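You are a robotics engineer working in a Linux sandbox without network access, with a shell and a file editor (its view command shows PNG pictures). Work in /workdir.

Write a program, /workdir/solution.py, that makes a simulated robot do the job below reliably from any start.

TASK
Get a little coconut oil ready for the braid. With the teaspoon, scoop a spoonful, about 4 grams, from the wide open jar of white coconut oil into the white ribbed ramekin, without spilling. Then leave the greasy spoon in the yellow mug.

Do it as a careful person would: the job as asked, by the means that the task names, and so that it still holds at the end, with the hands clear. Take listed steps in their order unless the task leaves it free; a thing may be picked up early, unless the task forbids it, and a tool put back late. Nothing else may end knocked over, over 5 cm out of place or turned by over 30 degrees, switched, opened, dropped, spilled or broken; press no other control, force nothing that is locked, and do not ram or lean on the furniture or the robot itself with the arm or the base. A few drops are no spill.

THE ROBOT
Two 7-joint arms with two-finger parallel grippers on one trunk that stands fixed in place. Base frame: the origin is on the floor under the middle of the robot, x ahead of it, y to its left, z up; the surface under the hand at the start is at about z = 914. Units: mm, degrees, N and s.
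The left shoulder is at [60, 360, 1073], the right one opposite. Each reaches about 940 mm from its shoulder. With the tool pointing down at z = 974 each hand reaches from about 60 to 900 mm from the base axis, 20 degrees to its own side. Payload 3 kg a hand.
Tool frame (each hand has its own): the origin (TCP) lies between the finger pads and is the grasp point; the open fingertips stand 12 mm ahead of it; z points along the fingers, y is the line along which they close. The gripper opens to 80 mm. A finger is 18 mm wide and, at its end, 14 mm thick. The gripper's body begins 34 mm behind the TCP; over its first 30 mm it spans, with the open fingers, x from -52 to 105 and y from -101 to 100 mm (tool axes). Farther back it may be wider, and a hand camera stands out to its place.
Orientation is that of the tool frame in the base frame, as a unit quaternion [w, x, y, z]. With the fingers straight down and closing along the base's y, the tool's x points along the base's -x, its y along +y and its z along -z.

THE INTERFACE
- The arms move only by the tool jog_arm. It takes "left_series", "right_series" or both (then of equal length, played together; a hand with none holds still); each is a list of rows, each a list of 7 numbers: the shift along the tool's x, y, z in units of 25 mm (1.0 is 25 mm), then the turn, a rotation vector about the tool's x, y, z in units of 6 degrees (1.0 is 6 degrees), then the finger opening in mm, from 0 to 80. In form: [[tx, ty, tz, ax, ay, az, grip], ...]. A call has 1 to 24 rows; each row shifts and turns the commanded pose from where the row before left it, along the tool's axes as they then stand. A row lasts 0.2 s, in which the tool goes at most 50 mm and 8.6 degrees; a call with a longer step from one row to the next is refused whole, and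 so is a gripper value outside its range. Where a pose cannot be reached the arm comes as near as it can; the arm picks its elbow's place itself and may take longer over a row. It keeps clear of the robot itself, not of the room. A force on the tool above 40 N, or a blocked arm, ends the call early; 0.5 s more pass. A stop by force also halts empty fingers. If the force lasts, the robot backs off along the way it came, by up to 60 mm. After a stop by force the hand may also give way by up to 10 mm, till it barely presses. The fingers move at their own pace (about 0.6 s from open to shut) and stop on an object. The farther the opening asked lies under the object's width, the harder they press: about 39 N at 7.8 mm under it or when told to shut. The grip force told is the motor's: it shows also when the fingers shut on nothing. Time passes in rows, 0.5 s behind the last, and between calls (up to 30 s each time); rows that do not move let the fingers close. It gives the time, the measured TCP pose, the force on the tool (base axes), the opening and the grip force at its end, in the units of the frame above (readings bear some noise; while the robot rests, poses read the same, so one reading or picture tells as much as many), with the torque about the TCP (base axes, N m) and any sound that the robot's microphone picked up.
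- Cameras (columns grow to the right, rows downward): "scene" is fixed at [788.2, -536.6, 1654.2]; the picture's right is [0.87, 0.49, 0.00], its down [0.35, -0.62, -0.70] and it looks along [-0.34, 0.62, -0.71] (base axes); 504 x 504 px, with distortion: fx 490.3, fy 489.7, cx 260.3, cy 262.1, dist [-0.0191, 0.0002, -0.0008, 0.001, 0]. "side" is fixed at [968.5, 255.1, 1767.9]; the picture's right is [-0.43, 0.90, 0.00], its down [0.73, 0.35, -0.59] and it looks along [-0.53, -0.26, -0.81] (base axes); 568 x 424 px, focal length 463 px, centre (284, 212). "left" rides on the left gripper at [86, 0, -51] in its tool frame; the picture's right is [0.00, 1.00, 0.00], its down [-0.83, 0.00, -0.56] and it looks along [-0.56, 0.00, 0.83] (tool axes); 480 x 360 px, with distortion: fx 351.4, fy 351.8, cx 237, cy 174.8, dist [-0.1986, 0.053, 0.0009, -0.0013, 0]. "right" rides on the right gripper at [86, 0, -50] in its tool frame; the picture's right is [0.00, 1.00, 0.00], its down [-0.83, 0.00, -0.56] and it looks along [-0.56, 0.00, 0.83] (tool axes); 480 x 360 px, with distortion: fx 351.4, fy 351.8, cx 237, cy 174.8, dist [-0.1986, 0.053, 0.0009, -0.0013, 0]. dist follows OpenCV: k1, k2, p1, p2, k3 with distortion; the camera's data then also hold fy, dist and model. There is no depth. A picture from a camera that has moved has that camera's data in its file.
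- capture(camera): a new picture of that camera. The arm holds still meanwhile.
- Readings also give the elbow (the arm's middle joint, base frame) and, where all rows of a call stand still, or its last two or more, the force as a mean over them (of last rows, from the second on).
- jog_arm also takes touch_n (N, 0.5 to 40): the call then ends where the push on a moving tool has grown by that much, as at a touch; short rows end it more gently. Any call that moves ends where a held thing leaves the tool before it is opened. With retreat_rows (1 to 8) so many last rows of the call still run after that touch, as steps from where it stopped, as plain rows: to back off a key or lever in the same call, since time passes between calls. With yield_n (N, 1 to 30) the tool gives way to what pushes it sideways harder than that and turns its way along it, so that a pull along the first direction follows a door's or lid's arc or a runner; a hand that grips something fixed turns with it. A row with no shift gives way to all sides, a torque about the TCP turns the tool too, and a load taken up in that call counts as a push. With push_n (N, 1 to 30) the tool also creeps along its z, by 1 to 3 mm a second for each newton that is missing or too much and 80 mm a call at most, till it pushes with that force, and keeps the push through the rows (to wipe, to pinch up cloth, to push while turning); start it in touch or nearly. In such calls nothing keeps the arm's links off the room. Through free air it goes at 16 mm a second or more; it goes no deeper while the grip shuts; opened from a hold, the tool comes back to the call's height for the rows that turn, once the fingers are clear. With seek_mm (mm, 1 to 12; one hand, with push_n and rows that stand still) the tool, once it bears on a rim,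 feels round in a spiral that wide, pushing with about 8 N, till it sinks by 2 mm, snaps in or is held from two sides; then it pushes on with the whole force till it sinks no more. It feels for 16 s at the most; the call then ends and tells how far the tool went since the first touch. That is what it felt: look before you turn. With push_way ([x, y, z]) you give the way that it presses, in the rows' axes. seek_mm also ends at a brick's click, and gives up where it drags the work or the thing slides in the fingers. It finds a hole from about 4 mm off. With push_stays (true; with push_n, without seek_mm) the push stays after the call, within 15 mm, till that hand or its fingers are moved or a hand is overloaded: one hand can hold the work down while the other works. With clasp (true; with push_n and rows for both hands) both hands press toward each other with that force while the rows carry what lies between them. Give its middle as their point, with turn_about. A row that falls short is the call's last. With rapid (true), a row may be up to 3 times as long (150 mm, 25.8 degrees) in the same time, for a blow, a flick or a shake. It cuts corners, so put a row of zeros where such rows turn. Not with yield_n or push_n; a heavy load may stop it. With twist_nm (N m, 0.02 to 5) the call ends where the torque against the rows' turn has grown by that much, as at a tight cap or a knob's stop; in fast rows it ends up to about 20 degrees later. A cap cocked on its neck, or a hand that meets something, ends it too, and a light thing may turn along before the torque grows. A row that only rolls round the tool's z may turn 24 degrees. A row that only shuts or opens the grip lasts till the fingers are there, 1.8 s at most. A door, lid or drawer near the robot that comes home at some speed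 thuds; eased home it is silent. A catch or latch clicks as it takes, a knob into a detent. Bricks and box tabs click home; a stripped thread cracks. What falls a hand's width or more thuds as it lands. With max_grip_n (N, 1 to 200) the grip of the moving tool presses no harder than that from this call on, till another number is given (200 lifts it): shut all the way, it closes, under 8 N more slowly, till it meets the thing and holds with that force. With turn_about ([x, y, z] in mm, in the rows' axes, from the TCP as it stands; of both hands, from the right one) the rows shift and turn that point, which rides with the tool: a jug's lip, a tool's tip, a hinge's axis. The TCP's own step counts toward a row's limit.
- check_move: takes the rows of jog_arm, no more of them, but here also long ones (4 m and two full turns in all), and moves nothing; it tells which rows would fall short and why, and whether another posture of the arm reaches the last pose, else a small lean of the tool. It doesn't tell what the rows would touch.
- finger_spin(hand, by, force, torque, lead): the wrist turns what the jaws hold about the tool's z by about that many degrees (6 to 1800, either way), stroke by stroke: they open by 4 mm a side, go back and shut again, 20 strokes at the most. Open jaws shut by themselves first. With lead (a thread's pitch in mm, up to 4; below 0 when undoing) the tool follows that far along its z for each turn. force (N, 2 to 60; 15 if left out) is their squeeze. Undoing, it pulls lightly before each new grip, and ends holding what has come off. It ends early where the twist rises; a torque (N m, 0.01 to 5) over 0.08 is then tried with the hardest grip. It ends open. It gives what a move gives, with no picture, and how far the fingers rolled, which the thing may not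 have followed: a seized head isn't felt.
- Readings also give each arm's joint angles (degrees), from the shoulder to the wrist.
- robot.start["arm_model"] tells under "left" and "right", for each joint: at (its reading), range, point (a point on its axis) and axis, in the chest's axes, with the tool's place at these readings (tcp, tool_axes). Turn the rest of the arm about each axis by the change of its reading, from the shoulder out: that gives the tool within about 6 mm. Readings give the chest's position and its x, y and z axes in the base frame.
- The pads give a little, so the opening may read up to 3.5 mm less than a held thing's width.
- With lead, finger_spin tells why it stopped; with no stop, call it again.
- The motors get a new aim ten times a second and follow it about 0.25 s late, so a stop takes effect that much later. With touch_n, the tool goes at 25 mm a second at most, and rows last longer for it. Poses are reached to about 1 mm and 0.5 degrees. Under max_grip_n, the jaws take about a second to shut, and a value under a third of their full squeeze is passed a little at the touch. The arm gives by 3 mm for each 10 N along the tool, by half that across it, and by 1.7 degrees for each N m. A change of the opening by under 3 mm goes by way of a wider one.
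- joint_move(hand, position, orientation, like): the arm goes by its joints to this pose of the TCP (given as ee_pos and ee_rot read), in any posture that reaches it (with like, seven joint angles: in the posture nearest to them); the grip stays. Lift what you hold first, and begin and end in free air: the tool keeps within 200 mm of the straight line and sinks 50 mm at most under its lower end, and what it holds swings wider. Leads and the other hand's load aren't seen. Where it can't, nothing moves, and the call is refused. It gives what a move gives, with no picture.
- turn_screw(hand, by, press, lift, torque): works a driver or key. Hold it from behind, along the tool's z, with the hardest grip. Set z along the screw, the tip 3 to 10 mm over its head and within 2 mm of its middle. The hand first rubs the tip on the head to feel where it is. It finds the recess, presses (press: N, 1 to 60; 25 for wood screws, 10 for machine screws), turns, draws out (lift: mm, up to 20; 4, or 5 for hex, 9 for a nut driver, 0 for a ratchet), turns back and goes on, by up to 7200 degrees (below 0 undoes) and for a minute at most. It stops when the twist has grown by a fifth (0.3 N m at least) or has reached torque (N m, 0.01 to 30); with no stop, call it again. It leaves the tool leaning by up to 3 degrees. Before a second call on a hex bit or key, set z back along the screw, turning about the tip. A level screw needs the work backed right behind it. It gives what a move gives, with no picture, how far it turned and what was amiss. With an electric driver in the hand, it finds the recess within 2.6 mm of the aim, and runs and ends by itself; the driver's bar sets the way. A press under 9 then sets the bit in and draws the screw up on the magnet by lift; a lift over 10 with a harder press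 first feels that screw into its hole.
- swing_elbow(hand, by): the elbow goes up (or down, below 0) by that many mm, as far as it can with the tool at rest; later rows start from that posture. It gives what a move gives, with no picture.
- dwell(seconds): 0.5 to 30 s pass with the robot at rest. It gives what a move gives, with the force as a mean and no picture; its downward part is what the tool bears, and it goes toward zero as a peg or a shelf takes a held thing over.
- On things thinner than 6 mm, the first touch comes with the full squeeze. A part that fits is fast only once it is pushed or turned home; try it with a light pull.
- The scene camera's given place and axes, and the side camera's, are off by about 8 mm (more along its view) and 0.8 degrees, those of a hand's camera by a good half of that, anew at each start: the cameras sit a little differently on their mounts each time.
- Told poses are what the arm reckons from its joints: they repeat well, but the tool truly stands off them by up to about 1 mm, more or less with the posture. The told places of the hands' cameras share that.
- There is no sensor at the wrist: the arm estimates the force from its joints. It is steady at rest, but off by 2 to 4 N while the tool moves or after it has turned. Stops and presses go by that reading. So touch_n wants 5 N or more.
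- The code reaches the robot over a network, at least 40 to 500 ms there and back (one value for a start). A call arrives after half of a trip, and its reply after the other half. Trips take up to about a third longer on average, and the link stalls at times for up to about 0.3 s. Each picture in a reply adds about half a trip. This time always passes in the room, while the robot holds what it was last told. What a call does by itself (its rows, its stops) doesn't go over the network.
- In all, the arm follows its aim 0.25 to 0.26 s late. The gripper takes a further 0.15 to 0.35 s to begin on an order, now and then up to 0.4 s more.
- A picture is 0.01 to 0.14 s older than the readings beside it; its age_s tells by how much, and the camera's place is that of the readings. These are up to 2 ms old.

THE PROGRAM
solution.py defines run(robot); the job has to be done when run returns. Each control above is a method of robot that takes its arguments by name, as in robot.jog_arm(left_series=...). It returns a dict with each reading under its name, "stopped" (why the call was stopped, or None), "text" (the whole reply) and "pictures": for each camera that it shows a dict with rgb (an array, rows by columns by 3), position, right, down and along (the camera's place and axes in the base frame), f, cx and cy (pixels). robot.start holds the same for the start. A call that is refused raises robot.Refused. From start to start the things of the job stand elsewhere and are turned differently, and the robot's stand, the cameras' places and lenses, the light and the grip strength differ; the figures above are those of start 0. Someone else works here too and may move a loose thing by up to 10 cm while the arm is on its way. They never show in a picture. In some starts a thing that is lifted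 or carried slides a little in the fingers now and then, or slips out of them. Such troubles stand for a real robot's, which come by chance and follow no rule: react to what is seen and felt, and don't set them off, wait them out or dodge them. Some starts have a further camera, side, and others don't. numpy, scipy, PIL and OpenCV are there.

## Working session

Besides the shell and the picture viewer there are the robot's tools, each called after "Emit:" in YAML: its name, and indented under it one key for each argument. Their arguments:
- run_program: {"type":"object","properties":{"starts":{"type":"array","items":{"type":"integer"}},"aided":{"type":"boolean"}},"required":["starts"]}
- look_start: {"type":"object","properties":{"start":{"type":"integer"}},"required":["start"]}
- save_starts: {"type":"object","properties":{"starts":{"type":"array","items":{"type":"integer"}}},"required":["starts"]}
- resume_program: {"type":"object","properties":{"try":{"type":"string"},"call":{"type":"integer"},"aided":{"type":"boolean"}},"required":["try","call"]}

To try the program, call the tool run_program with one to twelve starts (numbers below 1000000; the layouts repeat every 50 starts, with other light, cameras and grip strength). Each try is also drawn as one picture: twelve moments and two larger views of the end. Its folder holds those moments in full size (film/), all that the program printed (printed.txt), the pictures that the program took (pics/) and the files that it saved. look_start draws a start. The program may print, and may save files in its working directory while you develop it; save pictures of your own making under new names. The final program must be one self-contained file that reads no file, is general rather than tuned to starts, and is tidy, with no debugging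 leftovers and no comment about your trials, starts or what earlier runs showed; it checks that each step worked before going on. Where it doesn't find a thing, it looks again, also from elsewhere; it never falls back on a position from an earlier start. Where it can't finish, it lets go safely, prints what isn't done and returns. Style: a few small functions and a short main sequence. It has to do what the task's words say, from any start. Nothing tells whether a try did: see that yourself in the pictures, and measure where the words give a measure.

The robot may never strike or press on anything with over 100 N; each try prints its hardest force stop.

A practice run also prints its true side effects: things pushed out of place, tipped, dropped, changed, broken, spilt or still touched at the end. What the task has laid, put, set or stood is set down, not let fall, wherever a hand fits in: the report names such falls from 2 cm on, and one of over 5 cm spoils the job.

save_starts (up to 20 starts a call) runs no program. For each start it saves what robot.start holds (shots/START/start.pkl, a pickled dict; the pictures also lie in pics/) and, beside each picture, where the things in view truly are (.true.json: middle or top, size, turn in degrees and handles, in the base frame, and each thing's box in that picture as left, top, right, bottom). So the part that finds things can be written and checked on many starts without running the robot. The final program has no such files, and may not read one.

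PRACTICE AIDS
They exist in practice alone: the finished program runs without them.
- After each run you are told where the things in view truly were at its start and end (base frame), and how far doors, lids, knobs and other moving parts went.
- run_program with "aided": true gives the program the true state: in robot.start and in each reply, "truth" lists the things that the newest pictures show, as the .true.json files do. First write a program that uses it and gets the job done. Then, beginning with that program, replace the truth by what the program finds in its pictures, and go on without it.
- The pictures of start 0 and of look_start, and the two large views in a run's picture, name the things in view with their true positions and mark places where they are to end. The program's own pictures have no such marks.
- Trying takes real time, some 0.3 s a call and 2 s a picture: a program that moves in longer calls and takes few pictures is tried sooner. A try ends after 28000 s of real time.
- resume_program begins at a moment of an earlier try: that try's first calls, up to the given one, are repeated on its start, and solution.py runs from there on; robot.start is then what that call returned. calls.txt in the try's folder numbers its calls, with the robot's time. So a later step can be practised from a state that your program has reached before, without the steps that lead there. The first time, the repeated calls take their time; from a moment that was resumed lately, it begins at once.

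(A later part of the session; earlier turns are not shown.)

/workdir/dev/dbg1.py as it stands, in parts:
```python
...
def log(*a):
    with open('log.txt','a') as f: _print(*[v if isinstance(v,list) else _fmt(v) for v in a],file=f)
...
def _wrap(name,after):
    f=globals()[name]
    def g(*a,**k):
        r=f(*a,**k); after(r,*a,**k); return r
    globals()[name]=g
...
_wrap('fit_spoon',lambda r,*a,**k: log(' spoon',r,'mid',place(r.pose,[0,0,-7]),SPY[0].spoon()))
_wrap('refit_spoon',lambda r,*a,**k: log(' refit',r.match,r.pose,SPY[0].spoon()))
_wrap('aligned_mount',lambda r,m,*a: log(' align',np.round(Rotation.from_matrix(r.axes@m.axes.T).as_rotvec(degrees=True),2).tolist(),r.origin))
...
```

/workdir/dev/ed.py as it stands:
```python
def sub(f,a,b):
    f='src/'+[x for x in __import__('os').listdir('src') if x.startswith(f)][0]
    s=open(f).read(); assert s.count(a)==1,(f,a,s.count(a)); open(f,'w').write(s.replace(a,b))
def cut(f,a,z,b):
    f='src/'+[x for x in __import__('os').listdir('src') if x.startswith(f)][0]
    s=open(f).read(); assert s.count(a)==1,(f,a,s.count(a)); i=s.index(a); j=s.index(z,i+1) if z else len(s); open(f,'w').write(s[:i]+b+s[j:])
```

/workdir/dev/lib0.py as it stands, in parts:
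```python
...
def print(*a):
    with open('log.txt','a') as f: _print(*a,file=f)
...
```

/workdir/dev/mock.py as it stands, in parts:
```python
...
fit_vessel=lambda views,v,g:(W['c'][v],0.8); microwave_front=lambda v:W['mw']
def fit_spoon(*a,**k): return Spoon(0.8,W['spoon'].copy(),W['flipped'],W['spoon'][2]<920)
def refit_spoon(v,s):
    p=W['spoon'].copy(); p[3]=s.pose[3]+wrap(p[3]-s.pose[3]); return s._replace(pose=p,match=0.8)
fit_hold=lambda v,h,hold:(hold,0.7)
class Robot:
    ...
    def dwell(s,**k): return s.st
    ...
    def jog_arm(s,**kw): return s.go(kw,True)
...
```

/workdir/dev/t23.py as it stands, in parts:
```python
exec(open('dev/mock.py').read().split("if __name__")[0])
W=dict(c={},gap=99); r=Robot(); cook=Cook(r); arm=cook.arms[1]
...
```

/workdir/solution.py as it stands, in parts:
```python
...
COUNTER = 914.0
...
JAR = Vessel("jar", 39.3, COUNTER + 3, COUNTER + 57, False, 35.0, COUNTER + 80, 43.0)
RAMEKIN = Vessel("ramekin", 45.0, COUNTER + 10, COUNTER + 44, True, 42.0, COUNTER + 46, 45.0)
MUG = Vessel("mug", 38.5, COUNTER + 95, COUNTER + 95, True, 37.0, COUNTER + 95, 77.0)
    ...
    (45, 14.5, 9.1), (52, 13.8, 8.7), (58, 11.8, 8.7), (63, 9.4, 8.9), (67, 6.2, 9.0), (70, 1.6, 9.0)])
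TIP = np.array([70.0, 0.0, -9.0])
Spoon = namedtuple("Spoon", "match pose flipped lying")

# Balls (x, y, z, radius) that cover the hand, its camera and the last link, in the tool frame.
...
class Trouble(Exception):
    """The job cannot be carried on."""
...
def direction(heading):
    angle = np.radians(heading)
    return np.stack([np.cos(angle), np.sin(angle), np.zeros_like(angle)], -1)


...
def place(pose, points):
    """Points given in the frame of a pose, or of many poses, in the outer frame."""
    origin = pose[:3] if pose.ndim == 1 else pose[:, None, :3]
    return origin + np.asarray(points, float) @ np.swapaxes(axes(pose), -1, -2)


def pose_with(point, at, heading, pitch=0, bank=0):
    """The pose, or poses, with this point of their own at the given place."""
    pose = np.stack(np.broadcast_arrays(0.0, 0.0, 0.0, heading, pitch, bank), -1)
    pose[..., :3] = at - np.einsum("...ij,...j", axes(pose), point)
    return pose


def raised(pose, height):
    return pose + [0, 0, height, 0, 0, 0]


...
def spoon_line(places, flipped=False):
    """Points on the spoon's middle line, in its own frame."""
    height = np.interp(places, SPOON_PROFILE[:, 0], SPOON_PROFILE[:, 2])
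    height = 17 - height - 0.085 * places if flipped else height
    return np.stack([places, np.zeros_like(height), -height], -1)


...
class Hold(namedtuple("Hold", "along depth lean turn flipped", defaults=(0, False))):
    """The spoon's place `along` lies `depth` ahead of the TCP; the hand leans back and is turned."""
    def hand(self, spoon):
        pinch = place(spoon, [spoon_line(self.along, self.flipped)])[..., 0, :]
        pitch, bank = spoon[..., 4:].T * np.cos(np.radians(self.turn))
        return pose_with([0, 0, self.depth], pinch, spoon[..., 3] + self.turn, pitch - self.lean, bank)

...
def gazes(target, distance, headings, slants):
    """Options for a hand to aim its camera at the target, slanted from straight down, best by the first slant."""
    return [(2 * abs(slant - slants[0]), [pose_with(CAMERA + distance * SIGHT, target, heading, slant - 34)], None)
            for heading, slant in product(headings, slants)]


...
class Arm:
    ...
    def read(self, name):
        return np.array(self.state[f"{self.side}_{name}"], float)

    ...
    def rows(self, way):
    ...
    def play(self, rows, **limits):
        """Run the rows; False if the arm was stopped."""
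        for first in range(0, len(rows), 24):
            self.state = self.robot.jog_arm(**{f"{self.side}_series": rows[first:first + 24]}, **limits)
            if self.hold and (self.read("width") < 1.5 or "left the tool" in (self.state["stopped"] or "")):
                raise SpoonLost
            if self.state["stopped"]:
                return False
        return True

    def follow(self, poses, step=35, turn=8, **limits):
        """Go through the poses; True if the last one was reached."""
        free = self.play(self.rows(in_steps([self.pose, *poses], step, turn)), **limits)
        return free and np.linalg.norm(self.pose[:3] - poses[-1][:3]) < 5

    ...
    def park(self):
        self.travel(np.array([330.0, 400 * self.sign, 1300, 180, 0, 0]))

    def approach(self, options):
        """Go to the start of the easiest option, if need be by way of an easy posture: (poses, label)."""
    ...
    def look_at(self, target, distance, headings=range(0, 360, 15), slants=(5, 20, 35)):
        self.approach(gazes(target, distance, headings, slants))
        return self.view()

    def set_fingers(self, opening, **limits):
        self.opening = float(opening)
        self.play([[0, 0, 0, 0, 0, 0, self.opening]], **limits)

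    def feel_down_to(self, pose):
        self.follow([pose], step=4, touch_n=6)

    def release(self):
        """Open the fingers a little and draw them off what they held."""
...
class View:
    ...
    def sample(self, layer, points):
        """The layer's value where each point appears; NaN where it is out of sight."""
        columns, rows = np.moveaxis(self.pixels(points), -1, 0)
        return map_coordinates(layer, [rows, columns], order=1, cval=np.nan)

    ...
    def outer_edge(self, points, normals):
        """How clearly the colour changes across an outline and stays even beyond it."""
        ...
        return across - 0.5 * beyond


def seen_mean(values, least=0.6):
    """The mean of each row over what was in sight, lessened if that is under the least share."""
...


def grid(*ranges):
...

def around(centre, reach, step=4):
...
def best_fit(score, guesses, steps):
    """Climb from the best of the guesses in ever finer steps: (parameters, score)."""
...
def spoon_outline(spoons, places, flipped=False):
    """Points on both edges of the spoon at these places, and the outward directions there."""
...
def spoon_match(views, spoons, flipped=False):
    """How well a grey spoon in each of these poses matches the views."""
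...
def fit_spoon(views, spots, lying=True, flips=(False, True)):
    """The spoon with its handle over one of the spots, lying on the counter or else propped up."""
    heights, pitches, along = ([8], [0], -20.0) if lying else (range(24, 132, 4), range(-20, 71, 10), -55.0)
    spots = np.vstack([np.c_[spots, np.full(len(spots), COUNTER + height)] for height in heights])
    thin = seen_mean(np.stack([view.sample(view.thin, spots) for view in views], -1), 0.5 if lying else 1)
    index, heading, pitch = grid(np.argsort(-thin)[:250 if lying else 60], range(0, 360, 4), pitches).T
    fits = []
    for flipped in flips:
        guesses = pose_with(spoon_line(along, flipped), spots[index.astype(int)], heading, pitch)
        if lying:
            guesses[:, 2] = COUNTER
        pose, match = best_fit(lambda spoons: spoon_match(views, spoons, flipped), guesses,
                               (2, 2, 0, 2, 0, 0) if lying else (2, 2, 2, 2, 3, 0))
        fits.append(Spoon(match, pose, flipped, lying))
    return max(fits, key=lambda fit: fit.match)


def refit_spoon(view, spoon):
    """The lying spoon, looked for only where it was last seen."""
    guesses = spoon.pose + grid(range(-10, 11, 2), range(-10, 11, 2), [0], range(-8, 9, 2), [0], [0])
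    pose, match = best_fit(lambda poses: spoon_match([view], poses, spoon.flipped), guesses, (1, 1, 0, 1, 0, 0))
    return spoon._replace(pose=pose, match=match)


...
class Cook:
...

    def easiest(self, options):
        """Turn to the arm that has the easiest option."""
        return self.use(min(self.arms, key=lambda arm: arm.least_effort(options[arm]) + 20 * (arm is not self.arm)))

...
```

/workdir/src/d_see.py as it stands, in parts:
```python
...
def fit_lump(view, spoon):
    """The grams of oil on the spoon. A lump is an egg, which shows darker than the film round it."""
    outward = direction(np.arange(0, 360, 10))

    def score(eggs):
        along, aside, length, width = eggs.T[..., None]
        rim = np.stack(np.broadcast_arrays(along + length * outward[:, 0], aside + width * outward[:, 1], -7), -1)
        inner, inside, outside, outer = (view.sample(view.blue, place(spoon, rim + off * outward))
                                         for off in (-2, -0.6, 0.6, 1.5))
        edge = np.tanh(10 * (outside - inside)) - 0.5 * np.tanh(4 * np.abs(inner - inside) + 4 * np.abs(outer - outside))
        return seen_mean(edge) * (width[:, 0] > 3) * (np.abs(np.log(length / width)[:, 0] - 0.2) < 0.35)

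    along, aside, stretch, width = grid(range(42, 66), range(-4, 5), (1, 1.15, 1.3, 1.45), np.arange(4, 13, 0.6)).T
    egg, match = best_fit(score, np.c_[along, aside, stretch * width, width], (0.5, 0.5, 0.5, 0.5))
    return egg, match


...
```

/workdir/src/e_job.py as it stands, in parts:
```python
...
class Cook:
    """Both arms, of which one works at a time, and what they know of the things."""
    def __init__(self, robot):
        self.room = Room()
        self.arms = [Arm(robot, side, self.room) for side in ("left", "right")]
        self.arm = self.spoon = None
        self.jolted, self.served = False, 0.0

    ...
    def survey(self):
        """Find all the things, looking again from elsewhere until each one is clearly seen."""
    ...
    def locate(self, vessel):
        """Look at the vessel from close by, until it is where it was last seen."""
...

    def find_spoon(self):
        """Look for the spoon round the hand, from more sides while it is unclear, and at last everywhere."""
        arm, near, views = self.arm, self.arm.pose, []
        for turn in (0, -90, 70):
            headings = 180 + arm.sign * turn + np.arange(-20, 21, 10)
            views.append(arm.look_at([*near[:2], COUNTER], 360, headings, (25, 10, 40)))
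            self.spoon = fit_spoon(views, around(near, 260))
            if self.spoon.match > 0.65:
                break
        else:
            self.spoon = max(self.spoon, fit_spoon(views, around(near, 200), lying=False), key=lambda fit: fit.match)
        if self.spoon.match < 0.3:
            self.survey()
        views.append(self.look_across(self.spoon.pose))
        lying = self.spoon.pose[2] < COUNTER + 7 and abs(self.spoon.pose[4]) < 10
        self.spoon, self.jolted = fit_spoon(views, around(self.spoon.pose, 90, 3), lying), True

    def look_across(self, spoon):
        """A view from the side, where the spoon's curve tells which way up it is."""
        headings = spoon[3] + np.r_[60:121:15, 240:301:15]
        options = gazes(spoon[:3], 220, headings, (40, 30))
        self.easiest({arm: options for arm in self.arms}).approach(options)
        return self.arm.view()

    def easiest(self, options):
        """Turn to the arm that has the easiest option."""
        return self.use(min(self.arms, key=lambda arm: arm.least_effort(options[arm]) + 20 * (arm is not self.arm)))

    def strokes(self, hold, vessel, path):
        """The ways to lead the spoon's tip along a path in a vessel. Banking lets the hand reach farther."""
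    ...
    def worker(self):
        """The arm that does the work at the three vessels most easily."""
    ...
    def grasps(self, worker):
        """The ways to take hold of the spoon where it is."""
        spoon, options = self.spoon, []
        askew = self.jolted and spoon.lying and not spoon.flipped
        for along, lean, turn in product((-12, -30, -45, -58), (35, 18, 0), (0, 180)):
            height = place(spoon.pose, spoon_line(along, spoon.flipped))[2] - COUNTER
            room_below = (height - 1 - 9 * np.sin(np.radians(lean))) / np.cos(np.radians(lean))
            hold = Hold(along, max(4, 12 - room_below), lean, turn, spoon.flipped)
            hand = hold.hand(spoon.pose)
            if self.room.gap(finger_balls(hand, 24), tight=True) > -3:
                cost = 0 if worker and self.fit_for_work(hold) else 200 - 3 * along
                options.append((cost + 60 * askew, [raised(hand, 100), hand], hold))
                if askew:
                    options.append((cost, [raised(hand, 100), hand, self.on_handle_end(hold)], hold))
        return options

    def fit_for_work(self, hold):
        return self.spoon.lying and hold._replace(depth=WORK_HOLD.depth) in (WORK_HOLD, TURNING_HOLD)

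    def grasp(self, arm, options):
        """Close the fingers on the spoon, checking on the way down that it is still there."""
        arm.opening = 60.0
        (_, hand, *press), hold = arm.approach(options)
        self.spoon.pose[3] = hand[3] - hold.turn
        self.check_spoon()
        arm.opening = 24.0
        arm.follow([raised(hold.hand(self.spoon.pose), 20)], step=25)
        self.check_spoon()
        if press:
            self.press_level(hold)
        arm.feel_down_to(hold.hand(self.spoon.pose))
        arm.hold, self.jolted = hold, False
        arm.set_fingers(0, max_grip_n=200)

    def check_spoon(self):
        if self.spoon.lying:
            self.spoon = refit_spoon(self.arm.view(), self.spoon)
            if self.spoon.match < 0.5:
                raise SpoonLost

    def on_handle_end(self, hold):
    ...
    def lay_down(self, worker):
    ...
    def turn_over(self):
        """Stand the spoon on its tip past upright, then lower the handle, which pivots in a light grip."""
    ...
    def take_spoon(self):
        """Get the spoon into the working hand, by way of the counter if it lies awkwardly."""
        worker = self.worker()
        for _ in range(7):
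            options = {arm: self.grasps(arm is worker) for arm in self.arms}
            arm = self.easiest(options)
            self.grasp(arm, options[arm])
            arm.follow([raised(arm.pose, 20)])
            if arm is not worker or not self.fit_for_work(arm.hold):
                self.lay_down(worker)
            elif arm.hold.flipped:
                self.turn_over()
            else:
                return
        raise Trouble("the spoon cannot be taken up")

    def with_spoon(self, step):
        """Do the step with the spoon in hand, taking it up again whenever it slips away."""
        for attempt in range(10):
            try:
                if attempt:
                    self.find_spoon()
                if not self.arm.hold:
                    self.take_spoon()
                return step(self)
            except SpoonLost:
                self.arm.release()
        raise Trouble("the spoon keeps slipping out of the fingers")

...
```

View /workdir/tmp/m.png

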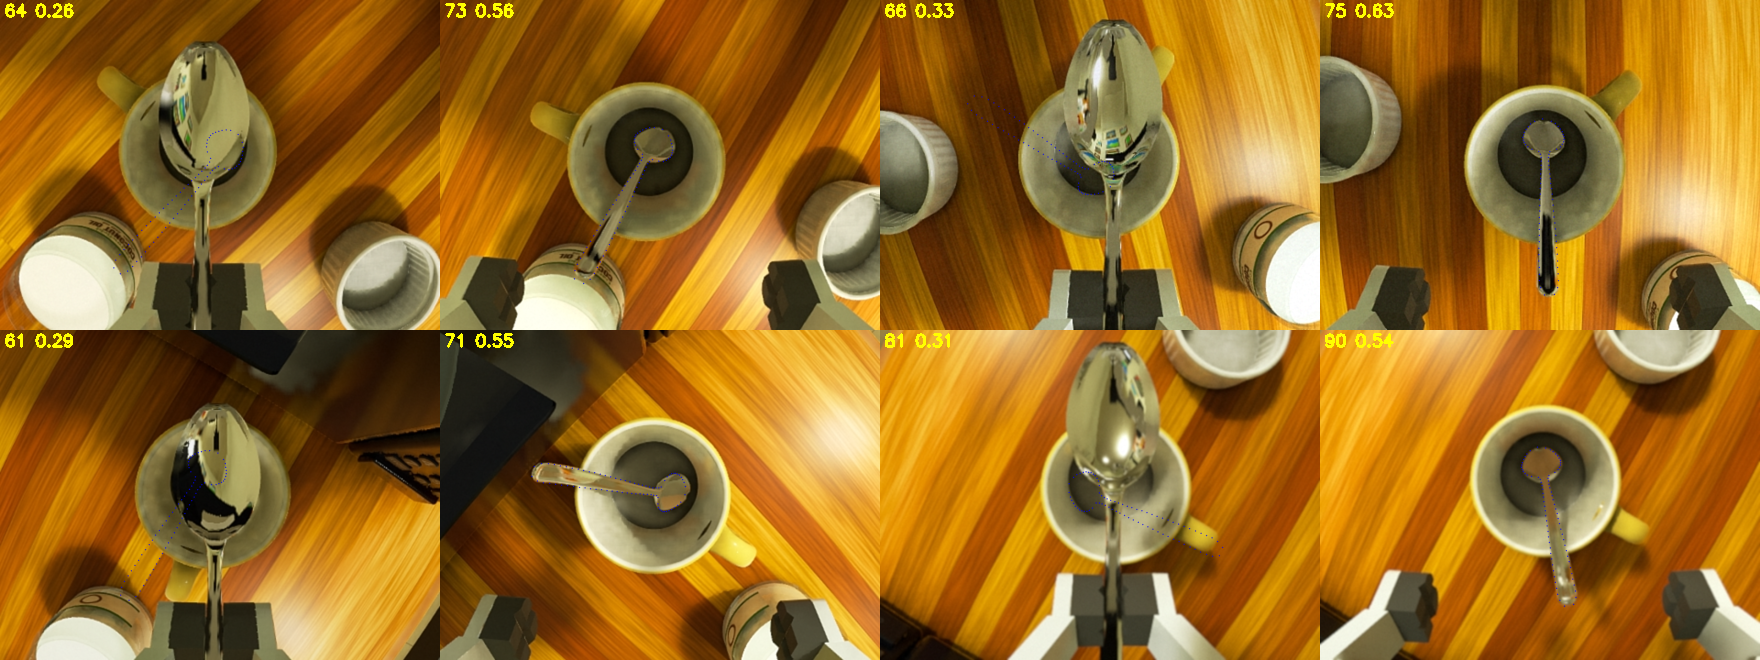

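```bash
cd /workdir && python - <<'E'
exec(open('dev/ed.py').read())
sub('d','''    egg, match = best_fit(score, np.c_[along, aside, stretch * width, width], (0.5, 0.5, 0.5, 0.5))
    return egg, match
''','''    (_, _, length, width), match = best_fit(score, np.c_[along, aside, stretch * width, width], (0.5,) * 4)
    return LUMP_DENSITY * (length * width) ** 1.5 if match > 0.52 else 0.0
''')
sub('a','''Spoon = namedtuple("Spoon", "match pose flipped lying")
''','''# A spoon that was found rests in a vessel, or on the counter if that is None.
Spoon = namedtuple("Spoon", "match pose flipped vessel")
LUMP_DENSITY = 0.0034  # grams of oil in a lump, per cubed mean radius
''')
cut('d','def fit_spoon(','def refit_spoon(','''def fit_spoon(views, spots, flips=(False, True)):
    """The spoon that lies on the counter with its handle over one of the spots."""
    spots = np.c_[spots, np.full(len(spots), COUNTER + 8)]
    thin = seen_mean(np.stack([view.sample(view.thin, spots) for view in views], -1), 0.5)
    index, heading = grid(np.argsort(-thin)[:250], range(0, 360, 4)).T
    guesses, fits = pose_with([-20, 0, -8], spots[index.astype(int)], heading), []
    for flipped in flips:
        pose, match = best_fit(lambda spoons: spoon_match(views, spoons, flipped), guesses, (2, 2, 0, 2, 0, 0))
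        fits.append(Spoon(match, pose, flipped, None))
    return clearest(fits)


def fit_propped(views, vessel, centre):
    """The spoon with its bowl in the vessel and its handle on the rim."""
    def spoons(fits):
        heading, pitch, span, aside = fits.T
        on_rim = np.r_[centre, vessel.top] - vessel.mouth * direction(heading + aside)
        return pose_with(spoon_line(TIP[0] - span / np.cos(np.radians(pitch))), on_rim, heading, pitch)

    def score(fits):
        points, normals = spoon_outline(spoons(fits), np.linspace(-69, 70, 30))
        sunk = np.maximum(COUNTER - points[..., 2].min(-1), 0)
        return seen_mean(np.hstack([view.outer_edge(points, normals) for view in views])) - 0.05 * sunk

    steepest = np.degrees(np.arctan2(vessel.top - COUNTER - 4, 2 * vessel.mouth - 12))
    guesses = grid(range(0, 360, 3), steepest * np.array([0, 0.6, 0.8, 0.9, 1, 1.06]),
                   2 * vessel.mouth - np.arange(4, 21, 4), range(-21, 22, 3))
    fit, match = best_fit(score, guesses, (1, 1, 1, 1))
    return Spoon(match, spoons(fit[None])[0], False, vessel)


def clearest(spoons):
    return max(spoons, key=lambda spoon: spoon.match)


''')
sub('c','''        for first in range(0, len(rows), 24):
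            self.state = self.robot.jog_arm(**{f"{self.side}_series": rows[first:first + 24]}, **limits)
''','''        for part in np.array_split(rows, (len(rows) + 23) // 24):
            self.state = self.robot.jog_arm(**{f"{self.side}_series": part.tolist()}, **limits)
''')
cut('e','    def find_spoon(','    def look_across(','''    def find_spoon(self):
        """Look for the spoon round the hand, from more sides while it is unclear, and at last everywhere."""
        arm, near, views = self.arm, self.arm.pose, []
        for turn in (0, -90, 70):
            headings = 180 + arm.sign * turn + np.arange(-20, 21, 10)
            views.append(arm.look_at([*near[:2], COUNTER], 360, headings, (25, 10, 40)))
            self.spoon = fit_spoon(views, around(near, 260))
            if self.spoon.match > 0.65:
                break
        if self.spoon.match < 0.5:
            for vessel in sorted(self.room.centres, key=lambda v: np.linalg.norm(self.room.centres[v] - near[:2])):
                if self.sees_spoon_in(vessel):
                    return
        if self.spoon.match < 0.3:
            self.survey()
        views.append(self.look_across(self.spoon.pose))
        self.spoon, self.jolted = fit_spoon(views, around(self.spoon.pose, 90, 3)), True

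    def sees_spoon_in(self, vessel):
        """Whether the spoon rests in the vessel, as seen from above and from the side."""
        views = [self.locate(vessel)]
        views.append(self.look_across(fit_propped(views, vessel, self.room.centres[vessel]).pose))
        spoon = fit_propped(views, vessel, self.room.centres[vessel])
        if spoon.match > 0.38:
            self.spoon = spoon
        return self.spoon is spoon

''')
s=open('src/e_job.py').read()
s=s.replace('self.jolted and spoon.lying and not spoon.flipped','self.jolted and not (spoon.vessel or spoon.flipped)')
s=s.replace('return self.spoon.lying and hold','return not self.spoon.vessel and hold')
s=s.replace('''        if self.spoon.lying:
            self.spoon = refit''','''        if not self.spoon.vessel:
            self.spoon = refit''')
s=s.replace('''        if self.spoon.lying:
            self.spoon = self.spoon._replace(pose=spoon)
        else:
            self.find_spoon()
''','''        return spoon
''')
s=s.replace('''            arm.follow([raised(arm.pose, 20)])
            if arm is not worker or not self.fit_for_work(arm.hold):
                self.lay_down(worker)
''','''            if self.spoon.vessel:
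                arm.follow([raised(arm.pose, 80)], step=2)  # slowly, so that no oil comes along
                self.lay_down(worker)
                self.find_spoon()
            elif arm is not worker or not self.fit_for_work(arm.hold):
                self.spoon = self.spoon._replace(pose=self.lay_down(worker))
''')
s=s.replace('''        arm.set_fingers(0, max_grip_n=200)
''','''        arm.set_fingers(0, max_grip_n=200)
        if arm.read("width") < HANDLE_ON_EDGE and not self.spoon.vessel:
            raise SpoonLost
        arm.follow([raised(arm.pose, 20)])
''')
s=s.replace("self.jolted, self.served = False, 0.0","self.jolted, self.load = False, 0.0")
open('src/e_job.py','w').write(s)
sub('a','''TIP = np.array([70.0, 0.0, -9.0])
''','''TIP = np.array([70.0, 0.0, -9.0])
HANDLE_ON_EDGE = 3.3  # the fingers shut further than this only on a handle that has rolled over
''')
cut('e','    def with_spoon(',None,'''    def persist(self, step):
        """Do the step, and begin it anew whenever the spoon gets away."""
        for attempt in range(10):
            try:
                if attempt:
                    self.find_spoon()
                return step(self)
            except SpoonLost:
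                self.arm.release()
        raise Trouble("the spoon keeps getting away")

    def let_go(self):
        """Leave the spoon on the counter if it is still in hand."""
        if self.arm.hold:
            try:
                self.lay_down(self.arm)
            except (Trouble, SpoonLost):
                self.arm.hold = None
                self.arm.feel_down_to(raised(self.arm.pose, COUNTER + 20 - self.arm.pose[2]))
                self.arm.release()

    def check_hold(self):
        """See how the spoon sits in the fingers by now, and give that view."""
        arm = self.arm
        view = arm.view(hide_spoon=False)
        hold, match = fit_hold(view, arm.pose, arm.hold)
        if match > 0.45:
            arm.hold = hold
        return view

    def carry_to(self, vessel):
        self.locate(vessel)
        self.check_hold()

    def weigh(self):
        view = self.check_hold()
        return fit_lump(view, self.arm.hold.spoon(self.arm.pose))

    def stroke(self, vessel, path, pace):
        """Lead the spoon's tip along the path, by pace in each row; where that fails, back out and give False."""
        arm = self.arm
        poses, _ = arm.approach(self.strokes(arm.hold, vessel, path))
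        way = np.r_[0, np.cumsum(np.linalg.norm(np.diff(path, axis=0)[:, :2], axis=1))]
        marks = np.arange(pace, way[-1] + pace, pace)
        done = arm.follow(np.transpose([np.interp(marks, way, column) for column in poses.T]))
        if not done:
            arm.follow([raised(arm.pose, 70)], step=5)
        return done


''')
sub('e','''        worker = self.worker()
        for _ in range(7):
''','''        worker = self.worker()
        for _ in range(8):
            if self.arm.hold:
                return
''')
sub('e','''                self.turn_over()
            else:
                return
''','''                self.turn_over()
''')
E
cat > src/f_main.py <<'E'
# ---------------------------------------------------------------- the job

# The path of the spoon's tip in each vessel: ahead of its middle, above the counter, spoon's pitch.
SCOOP = [(-10, 96, 50), (-11, 60, 55), (6, 30, 55), (21, 25, 51), (33, 30, 44), (33, 45, 33), (31, 60, 22),
         (28, 76, 15), (22, 98, 15)]
WIPE = [(24, 66, 20), (28, 20, 40), (28, 4, 40), (10, 4, 52), (-15, 4, 70), (-15, 30, 70), (5, 56, 45), (24, 66, 20)]
STOW = [(5, 120, 65), (24, 12, 60)]
WORK_HOLD = Hold(along=-12, depth=8, lean=35)
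TURNING_HOLD = WORK_HOLD._replace(along=-45, flipped=True)
SPOONFUL, LEEWAY = 4.2, 1.0  # grams; a smear of it stays on the spoon


def scoop(cook):
    """Dip until the spoon carries a spoonful, and give its grams. A brisker stroke brings up more."""
    pace = 5.0
    for _ in range(6):
        cook.carry_to(JAR)
        if cook.arm.hold.along > WORK_HOLD.along + 9 or cook.arm.read("width") < HANDLE_ON_EDGE:
            cook.let_go()
            raise SpoonLost
        if cook.stroke(JAR, SCOOP, pace):
            cook.arm.robot.dwell(seconds=3)  # what drips falls back into the jar
            grams = cook.weigh()
            if abs(grams - SPOONFUL) < LEEWAY:
                return grams
            pace *= np.clip(np.sqrt(SPOONFUL / max(grams, 1)), 0.8, 1.15)
    raise Trouble("the spoon does not bring up a spoonful")


def wipe(cook):
    """Wipe the spoon on the ramekin's floor, a little more firmly each time, until its lump is gone."""
    for press in (0, 1.5, 3, 4):
        cook.carry_to(RAMEKIN)
        if cook.stroke(RAMEKIN, np.subtract(WIPE, (0, press, 0)), 4.5) and cook.weigh() < 0.6:
            return
    raise Trouble("the oil does not come off the spoon")


def serve_oil(cook):
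    if cook.load and cook.spoon.vessel is RAMEKIN:
        return  # the full spoon slipped into the ramekin
    cook.load = 0.0
    cook.take_spoon()
    cook.load = scoop(cook)
    wipe(cook)


def stow_spoon(cook):
    if cook.spoon.vessel is not MUG:
        cook.take_spoon()
        cook.carry_to(MUG)
        if not cook.stroke(MUG, STOW, 12):
            cook.let_go()
        cook.arm.release()
        if not cook.sees_spoon_in(MUG):
            raise SpoonLost


def run(robot):
    cook = Cook(robot)
    to_do = {serve_oil: "a spoonful of oil in the ramekin", stow_spoon: "the spoon in the mug"}
    try:
        cook.survey()
        for step in list(to_do):
            cook.persist(step)
            del to_do[step]
        print(f"About {cook.load:.1f} g of oil are in the ramekin, and the spoon is in the mug.")
    except (Trouble, robot.Refused) as trouble:
        print(f"Not done: {' and '.join(to_do.values())} ({trouble}).")
        cook.let_go()
    cook.arm.park()
E
python - <<'E'
s=open('dev/mock.py').read()
s=s.replace("W['flipped'],W['spoon'][2]<920)","W['flipped'],None)\nfit_propped=lambda views,v,c:Spoon(0.6,W['spoon'].copy(),False,v)\nfit_lump=lambda v,sp:4.*(np.linalg.norm(place(sp,TIP)[:2]-W['c'][JAR])<40)")
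open('dev/mock.py','w').write(s)
s=open('dev/dbg1.py').read()
s=s.replace("_wrap('refit_spoon'","""_wrap('fit_propped',lambda r,*a,**k: log(' propped',r,'mid',place(r.pose,[0,0,-7]),SPY[0].spoon()))
LAST=[None]
_wrap('best_fit',lambda r,*a: LAST.__setitem__(0,r))
_wrap('fit_lump',lambda r,*a: log(' lump',r,LAST[0]))
_wrap('refit_spoon'""").replace("let_go'","let_go sees_spoon_in'")
open('dev/dbg1.py','w').write(s)
E
cat > dev/peek.py <<'E'
_stow=stow_spoon
def stow_spoon(cook):
    _stow(cook)
    cook.locate(RAMEKIN); c=cook.room.centres
    cook.arm.look_at([*(c[JAR]+c[RAMEKIN]+c[MUG])/3,COUNTER],380)
E
python dev/mock.py n 0 1 5 12; python dev/mock.py f 3; cat src/*.py dev/peek.py dev/dbg1.py > solution.py
```

```text
About 4.0 g of oil are in the ramekin, and the spoon is in the mug.
0 gL lL gR  right gap 6 span 690 twist 120 bend 41 t 104
About 4.0 g of oil are in the ramekin, and the spoon is in the mug.
1 gL lL gR  right gap 6 span 670 twist 106 bend 57 t 95
About 4.0 g of oil are in the ramekin, and the spoon is in the mug.
5 gR lR gR  right gap 6 span 709 twist 106 bend 63 t 87
About 4.0 g of oil are in the ramekin, and the spoon is in the mug.
12 gL lL gR  right gap 6 span 719 twist 129 bend 62 t 102
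Not done: the spoon in the mug (the left arm cannot reach its work).
3 gL lL gR tR gR  left gap 6 span 703 twist 142 bend 52 t 144
```

```bash
cd /workdir && python - <<'E'
exec(open('dev/ed.py').read())
cut('e','''        if self.spoon.match < 0.5:
            for vessel in sorted''','    def easiest(','''        vessels = sorted(self.room.centres, key=lambda vessel: np.linalg.norm(self.room.centres[vessel] - near[:2]))
        if self.spoon.match < 0.5 and not any(map(self.sees_spoon_in, vessels)) and self.spoon.match < 0.3:
            self.survey()
        views.append(self.look_across(self.spoon.pose))
        if self.spoon.vessel:
            self.spoon = fit_propped(views, self.spoon.vessel, self.room.centres[self.spoon.vessel])
        else:
            self.spoon, self.jolted = fit_spoon(views, around(self.spoon.pose, 90, 3)), True

    def sees_spoon_in(self, vessel):
        spoon = fit_propped([self.locate(vessel)], vessel, self.room.centres[vessel])
        if spoon.match > 0.42:
            self.spoon = spoon
        return self.spoon is spoon

    def look_across(self, spoon):
        """A view, from the side if possible, where the spoon's curve tells which way up it is."""
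        options = [(cost + 300 * np.cos(np.radians(poses[0][3] - spoon[3])) ** 4, poses, None)
                   for cost, poses, _ in gazes(spoon[:3], 220, range(0, 360, 15), (40, 30))]
        self.easiest({arm: options for arm in self.arms}).approach(options)
        return self.arm.view()

''')
cut('d','def clearest(','def refit_spoon(','')
sub('d','return clearest(fits)','return max(fits, key=lambda fit: fit.match)')
E
python dev/mock.py f 3 4; cat src/*.py dev/peek.py dev/dbg1.py > solution.py
```

```text
About 4.0 g of oil are in the ramekin, and the spoon is in the mug.
3 gL lL gR tR gR  right gap 6 span 703 twist 142 bend 52 t 137
About 4.0 g of oil are in the ramekin, and the spoon is in the mug.
4 gL lL gR tR gR  right gap 6 span 702 twist 143 bend 52 t 131
```

Emit:
run_program:
  starts: [11,13,12]
  aided: true

```text
start 11: the program ran to its end; ended at 155 s after 91 calls; force stops 0; side effects: spilled 6 ml or g; something was spilt; picture: runs/025_start11/film.png
truly, at the start (base frame, mm): teaspoon middle [665.0, 192.0, 921.0], turned 114.0 degrees; coconut oil jar middle [614.0, -159.0, 954.0], turned 120.0 degrees; oil dish middle [820.0, -18.0, 937.0], turned 76.0 degrees; mug middle [756.0, -227.0, 961.0], turned 44.0 degrees; popcorn key middle [595.0, -348.0, 1092.0], slid to -0.0 (shut 0.0, open 2.0); potato key middle [574.0, -348.0, 1092.0], slid to -0.0 (shut 0.0, open 2.0); pizza key middle [553.0, -348.0, 1092.0], slid to -0.0 (shut 0.0, open 2.0); drink key middle [595.0, -348.0, 1078.0], slid to -0.0 (shut 0.0, open 2.0); plate key middle [574.0, -348.0, 1078.0], slid to -0.0 (shut 0.0, open 2.0); veg key middle [553.0, -348.0, 1078.0], slid to -0.0 (shut 0.0, open 2.0); reheat key middle [595.0, -348.0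, 1064.0], slid to -0.0 (shut 0.0, open 2.0); soften key middle [574.0, -348.0, 1064.0], slid to -0.0 (shut 0.0, open 2.0); melt key middle [552.0, -348.0, 1064.0], slid to -0.0 (shut 0.0, open 2.0); ten second key middle [595.0, -348.0, 1050.0], slid to -0.0 (shut 0.0, open 2.0); thirty second key middle [574.0, -348.0, 1050.0], slid to -0.0 (shut 0.0, open 2.0); one minute key middle [552.0, -348.0, 1050.0], slid to -0.0 (shut 0.0, open 2.0)
truly, at the end (base frame, mm): teaspoon middle [602.0, 40.0, 921.0], turned 150.0 degrees; coconut oil jar middle [614.0, -159.0, 954.0], turned 120.0 degrees; oil dish middle [820.0, -18.0, 937.0], turned 76.0 degrees; mug middle [756.0, -227.0, 961.0], turned 44.0 degrees; pizza key middle [553.0, -348.0, 1092.0], slid to -0.0 (shut 0.0, open 2.0); veg key middle [553.0, -348.0, 1078.0], slid to -0.0 (shut 0.0, open 2.0); potato key middle [574.0, -348.0, 1092.0], slid to -0.0 (shut 0.0, open 2.0); melt key middle [552.0, -348.0, 1064.0], slid to -0.0 (shut 0.0, open 2.0); plate key middle [574.0, -348.0, 1078.0], slid to -0.0 (shut 0.0, open 2.0); one minute key middle [552.0, -348.0, 1050.0], slid to -0.0 (shut 0.0, open 2.0); popcorn key middle [595.0, -348.0, 1092.0], slid to -0.0 (shut 0.0, open 2.0); soften key middle [574.0, -348.0, 1064.0], slid to -0.0 (shut 0.0, open 2.0); drink key middle [595.0, -348.0, 1078.0], slid to -0.0 (shut 0.0, open 2.0); thirty second key middle [574.0, -348.0, 1050.0], slid to -0.0 (shut 0.0, open 2.0); reheat key middle [595.0, -348.0, 1064.0], slid to -0.0 (shut 0.0, open 2.0); harbour picture middle [463.0, -737.0, 1355.0], turned 180.0 degrees
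truly, parts that move: popcorn key slides from 0 (shut) to 2 (open) mm: -0 at the start, -0 to -0 on the way, -0 at the end; potato key slides from 0 (shut) to 2 (open) mm: -0 at the start, -0 to -0 on the way, -0 at the end; pizza key slides from 0 (shut) to 2 (open) mm: -0 at the start, -0 to -0 on the way, -0 at the end; drink key slides from 0 (shut) to 2 (open) mm: -0 at the start, -0 to -0 on the way, -0 at the end; plate key slides from 0 (shut) to 2 (open) mm: -0 at the start, -0 to -0 on the way, -0 at the end; veg key slides from 0 (shut) to 2 (open) mm: -0 at the start, -0 to -0 on the way, -0 at the end; reheat key slides from 0 (shut) to 2 (open) mm: -0 at the start, -0 to -0 on the way, -0 at the end; soften key slides from 0 (shut) to 2 (open) mm: -0 at the start, -0 to -0 on the way, -0 at the end
Not done: a spoonful of oil in the ramekin and the spoon in the mug (the spoon does not bring up a spoonful).

start 13: the program ran to its end; ended at 196 s after 106 calls; force stops 0; side effects: spilled 8 ml or g; something was spilt; picture: runs/025_start13/film.png
truly, at the start (base frame, mm): teaspoon middle [573.0, 348.0, 921.0], turned -29.0 degrees; coconut oil jar middle [477.0, -171.0, 954.0], turned -176.0 degrees; oil dish middle [659.0, 6.0, 937.0], turned -94.0 degrees; mug middle [628.0, -145.0, 961.0], turned 105.0 degrees; popcorn key middle [545.0, -348.0, 1092.0], slid to -0.0 (shut 0.0, open 2.0); potato key middle [524.0, -348.0, 1092.0], slid to -0.0 (shut 0.0, open 2.0); drink key middle [545.0, -348.0, 1078.0], slid to -0.0 (shut 0.0, open 2.0); plate key middle [524.0, -348.0, 1078.0], slid to -0.0 (shut 0.0, open 2.0); reheat key middle [545.0, -348.0, 1064.0], slid to -0.0 (shut 0.0, open 2.0); soften key middle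 [524.0, -348.0, 1064.0], slid to -0.0 (shut 0.0, open 2.0); ten second key middle [545.0, -348.0, 1050.0], slid to -0.0 (shut 0.0, open 2.0); thirty second key middle [524.0, -348.0, 1050.0], slid to -0.0 (shut 0.0, open 2.0); one key middle [545.0, -348.0, 1030.0], slid to -0.0 (shut 0.0, open 2.0); two key middle [523.0, -348.0, 1030.0], slid to -0.0 (shut 0.0, open 2.0); four key middle [544.0, -348.0, 1016.0], slid to -0.0 (shut 0.0, open 2.0); five key middle [523.0, -348.0, 1016.0], slid to -0.0 (shut 0.0, open 2.0)
truly, at the end (base frame, mm): teaspoon middle [541.0, 42.0, 921.0], turned -90.0 degrees; coconut oil jar middle [477.0, -171.0, 954.0], turned -176.0 degrees; oil dish middle [659.0, 6.0, 937.0], turned -94.0 degrees; mug middle [628.0, -145.0, 961.0], turned 105.0 degrees; harbour picture middle [413.0, -737.0, 1355.0], turned 180.0 degrees; door release button middle [523.0, -346.0, 956.0], slid to -0.0 (shut 0.0, open 5.0); microwave middle [709.0, -519.0, 1049.0], turned 180.0 degrees
truly, parts that move: popcorn key slides from 0 (shut) to 2 (open) mm: -0 at the start, -0 to -0 on the way, -0 at the end; potato key slides from 0 (shut) to 2 (open) mm: -0 at the start, -0 to -0 on the way, -0 at the end; drink key slides from 0 (shut) to 2 (open) mm: -0 at the start, -0 to -0 on the way, -0 at the end; plate key slides from 0 (shut) to 2 (open) mm: -0 at the start, -0 to -0 on the way, -0 at the end; reheat key slides from 0 (shut) to 2 (open) mm: -0 at the start, -0 to -0 on the way, -0 at the end; soften key slides from 0 (shut) to 2 (open) mm: -0 at the start, -0 to -0 on the way, -0 at the end; ten second key slides from 0 (shut) to 2 (open) mm: -0 at the start, -0 to -0 on the way, -0 at the end; thirty second key slides from 0 (shut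) to 2 (open) mm: -0 at the start, -0 to -0 on the way, -0 at the end
Not done: a spoonful of oil in the ramekin and the spoon in the mug (the spoon does not bring up a spoonful).

start 12: the program ran to its end; ended at 163 s after 92 calls; force stops 0; side effects: none; picture: runs/025_start12/film.png
truly, at the start (base frame, mm): teaspoon middle [654.0, 305.0, 921.0], turned 103.0 degrees; coconut oil jar middle [744.0, 7.0, 954.0], turned -4.0 degrees; oil dish middle [573.0, -152.0, 937.0], turned -82.0 degrees; mug middle [768.0, -123.0, 961.0], turned 8.0 degrees; popcorn key middle [545.0, -398.0, 1092.0], slid to -0.0 (shut 0.0, open 2.0); potato key middle [524.0, -398.0, 1092.0], slid to -0.0 (shut 0.0, open 2.0); drink key middle [545.0, -398.0, 1078.0], slid to -0.0 (shut 0.0, open 2.0); pizza key middle [503.0, -398.0, 1092.0], slid to -0.0 (shut 0.0, open 2.0); plate key middle [524.0, -398.0, 1078.0], slid to -0.0 (shut 0.0, open 2.0); reheat key middle [545.0, -398.0, 1064.0], slid to -0.0 (shut 0.0, open 2.0); veg key middle [503.0, -398.0, 1078.0], slid to -0.0 (shut 0.0, open 2.0); soften key middle [524.0, -398.0, 1064.0], slid to -0.0 (shut 0.0, open 2.0); ten second key middle [545.0, -398.0, 1050.0], slid to -0.0 (shut 0.0, open 2.0); melt key middle [502.0, -398.0, 1064.0], slid to -0.0 (shut 0.0, open 2.0); thirty second key middle [524.0, -398.0, 1050.0], slid to -0.0 (shut 0.0, open 2.0); one minute key middle [502.0, -398.0, 1050.0], slid to -0.0 (shut 0.0, open 2.0)
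truly, at the end (base frame, mm): teaspoon middle [743.0, -106.0, 983.0], turned -78.0 degrees; coconut oil jar middle [744.0, 7.0, 954.0], turned -4.0 degrees; oil dish middle [573.0, -152.0, 937.0], turned -82.0 degrees; mug middle [766.0, -121.0, 961.0], turned 10.0 degrees; pizza key middle [503.0, -398.0, 1092.0], slid to -0.0 (shut 0.0, open 2.0); veg key middle [503.0, -398.0, 1078.0], slid to -0.0 (shut 0.0, open 2.0); potato key middle [524.0, -398.0, 1092.0], slid to -0.0 (shut 0.0, open 2.0); melt key middle [502.0, -398.0, 1064.0], slid to -0.0 (shut 0.0, open 2.0); plate key middle [524.0, -398.0, 1078.0], slid to -0.0 (shut 0.0, open 2.0); popcorn key middle [545.0, -398.0, 1092.0], slid to -0.0 (shut 0.0, open 2.0); one minute key middle [502.0, -398.0, 1050.0], slid to -0.0 (shut 0.0, open 2.0); soften key middle [524.0, -398.0, 1064.0], slid to -0.0 (shut 0.0, open 2.0); drink key middle [545.0, -398.0, 1078.0], slid to -0.0 (shut 0.0, open 2.0); thirty second key middle [524.0, -398.0, 1050.0], slid to -0.0 (shut 0.0, open 2.0); reheat key middle [545.0, -398.0, 1064.0], slid to -0.0 (shut 0.0, open 2.0); ten second key middle [545.0, -398.0, 1050.0], slid to -0.0 (shut 0.0, open 2.0)
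truly, parts that move: popcorn key slides from 0 (shut) to 2 (open) mm: -0 at the start, -0 to -0 on the way, -0 at the end; potato key slides from 0 (shut) to 2 (open) mm: -0 at the start, -0 to -0 on the way, -0 at the end; drink key slides from 0 (shut) to 2 (open) mm: -0 at the start, -0 to -0 on the way, -0 at the end; pizza key slides from 0 (shut) to 2 (open) mm: -0 at the start, -0 to -0 on the way, -0 at the end; plate key slides from 0 (shut) to 2 (open) mm: -0 at the start, -0 to -0 on the way, -0 at the end; reheat key slides from 0 (shut) to 2 (open) mm: -0 at the start, -0 to -0 on the way, -0 at the end; veg key slides from 0 (shut) to 2 (open) mm: -0 at the start, -0 to -0 on the way, -0 at the end; soften key slides from 0 (shut) to 2 (open) mm: -0 at the start, -0 to -0 on the way, -0 at the end
About 4.2 g of oil are in the ramekin, and the spoon is in the mug.
```

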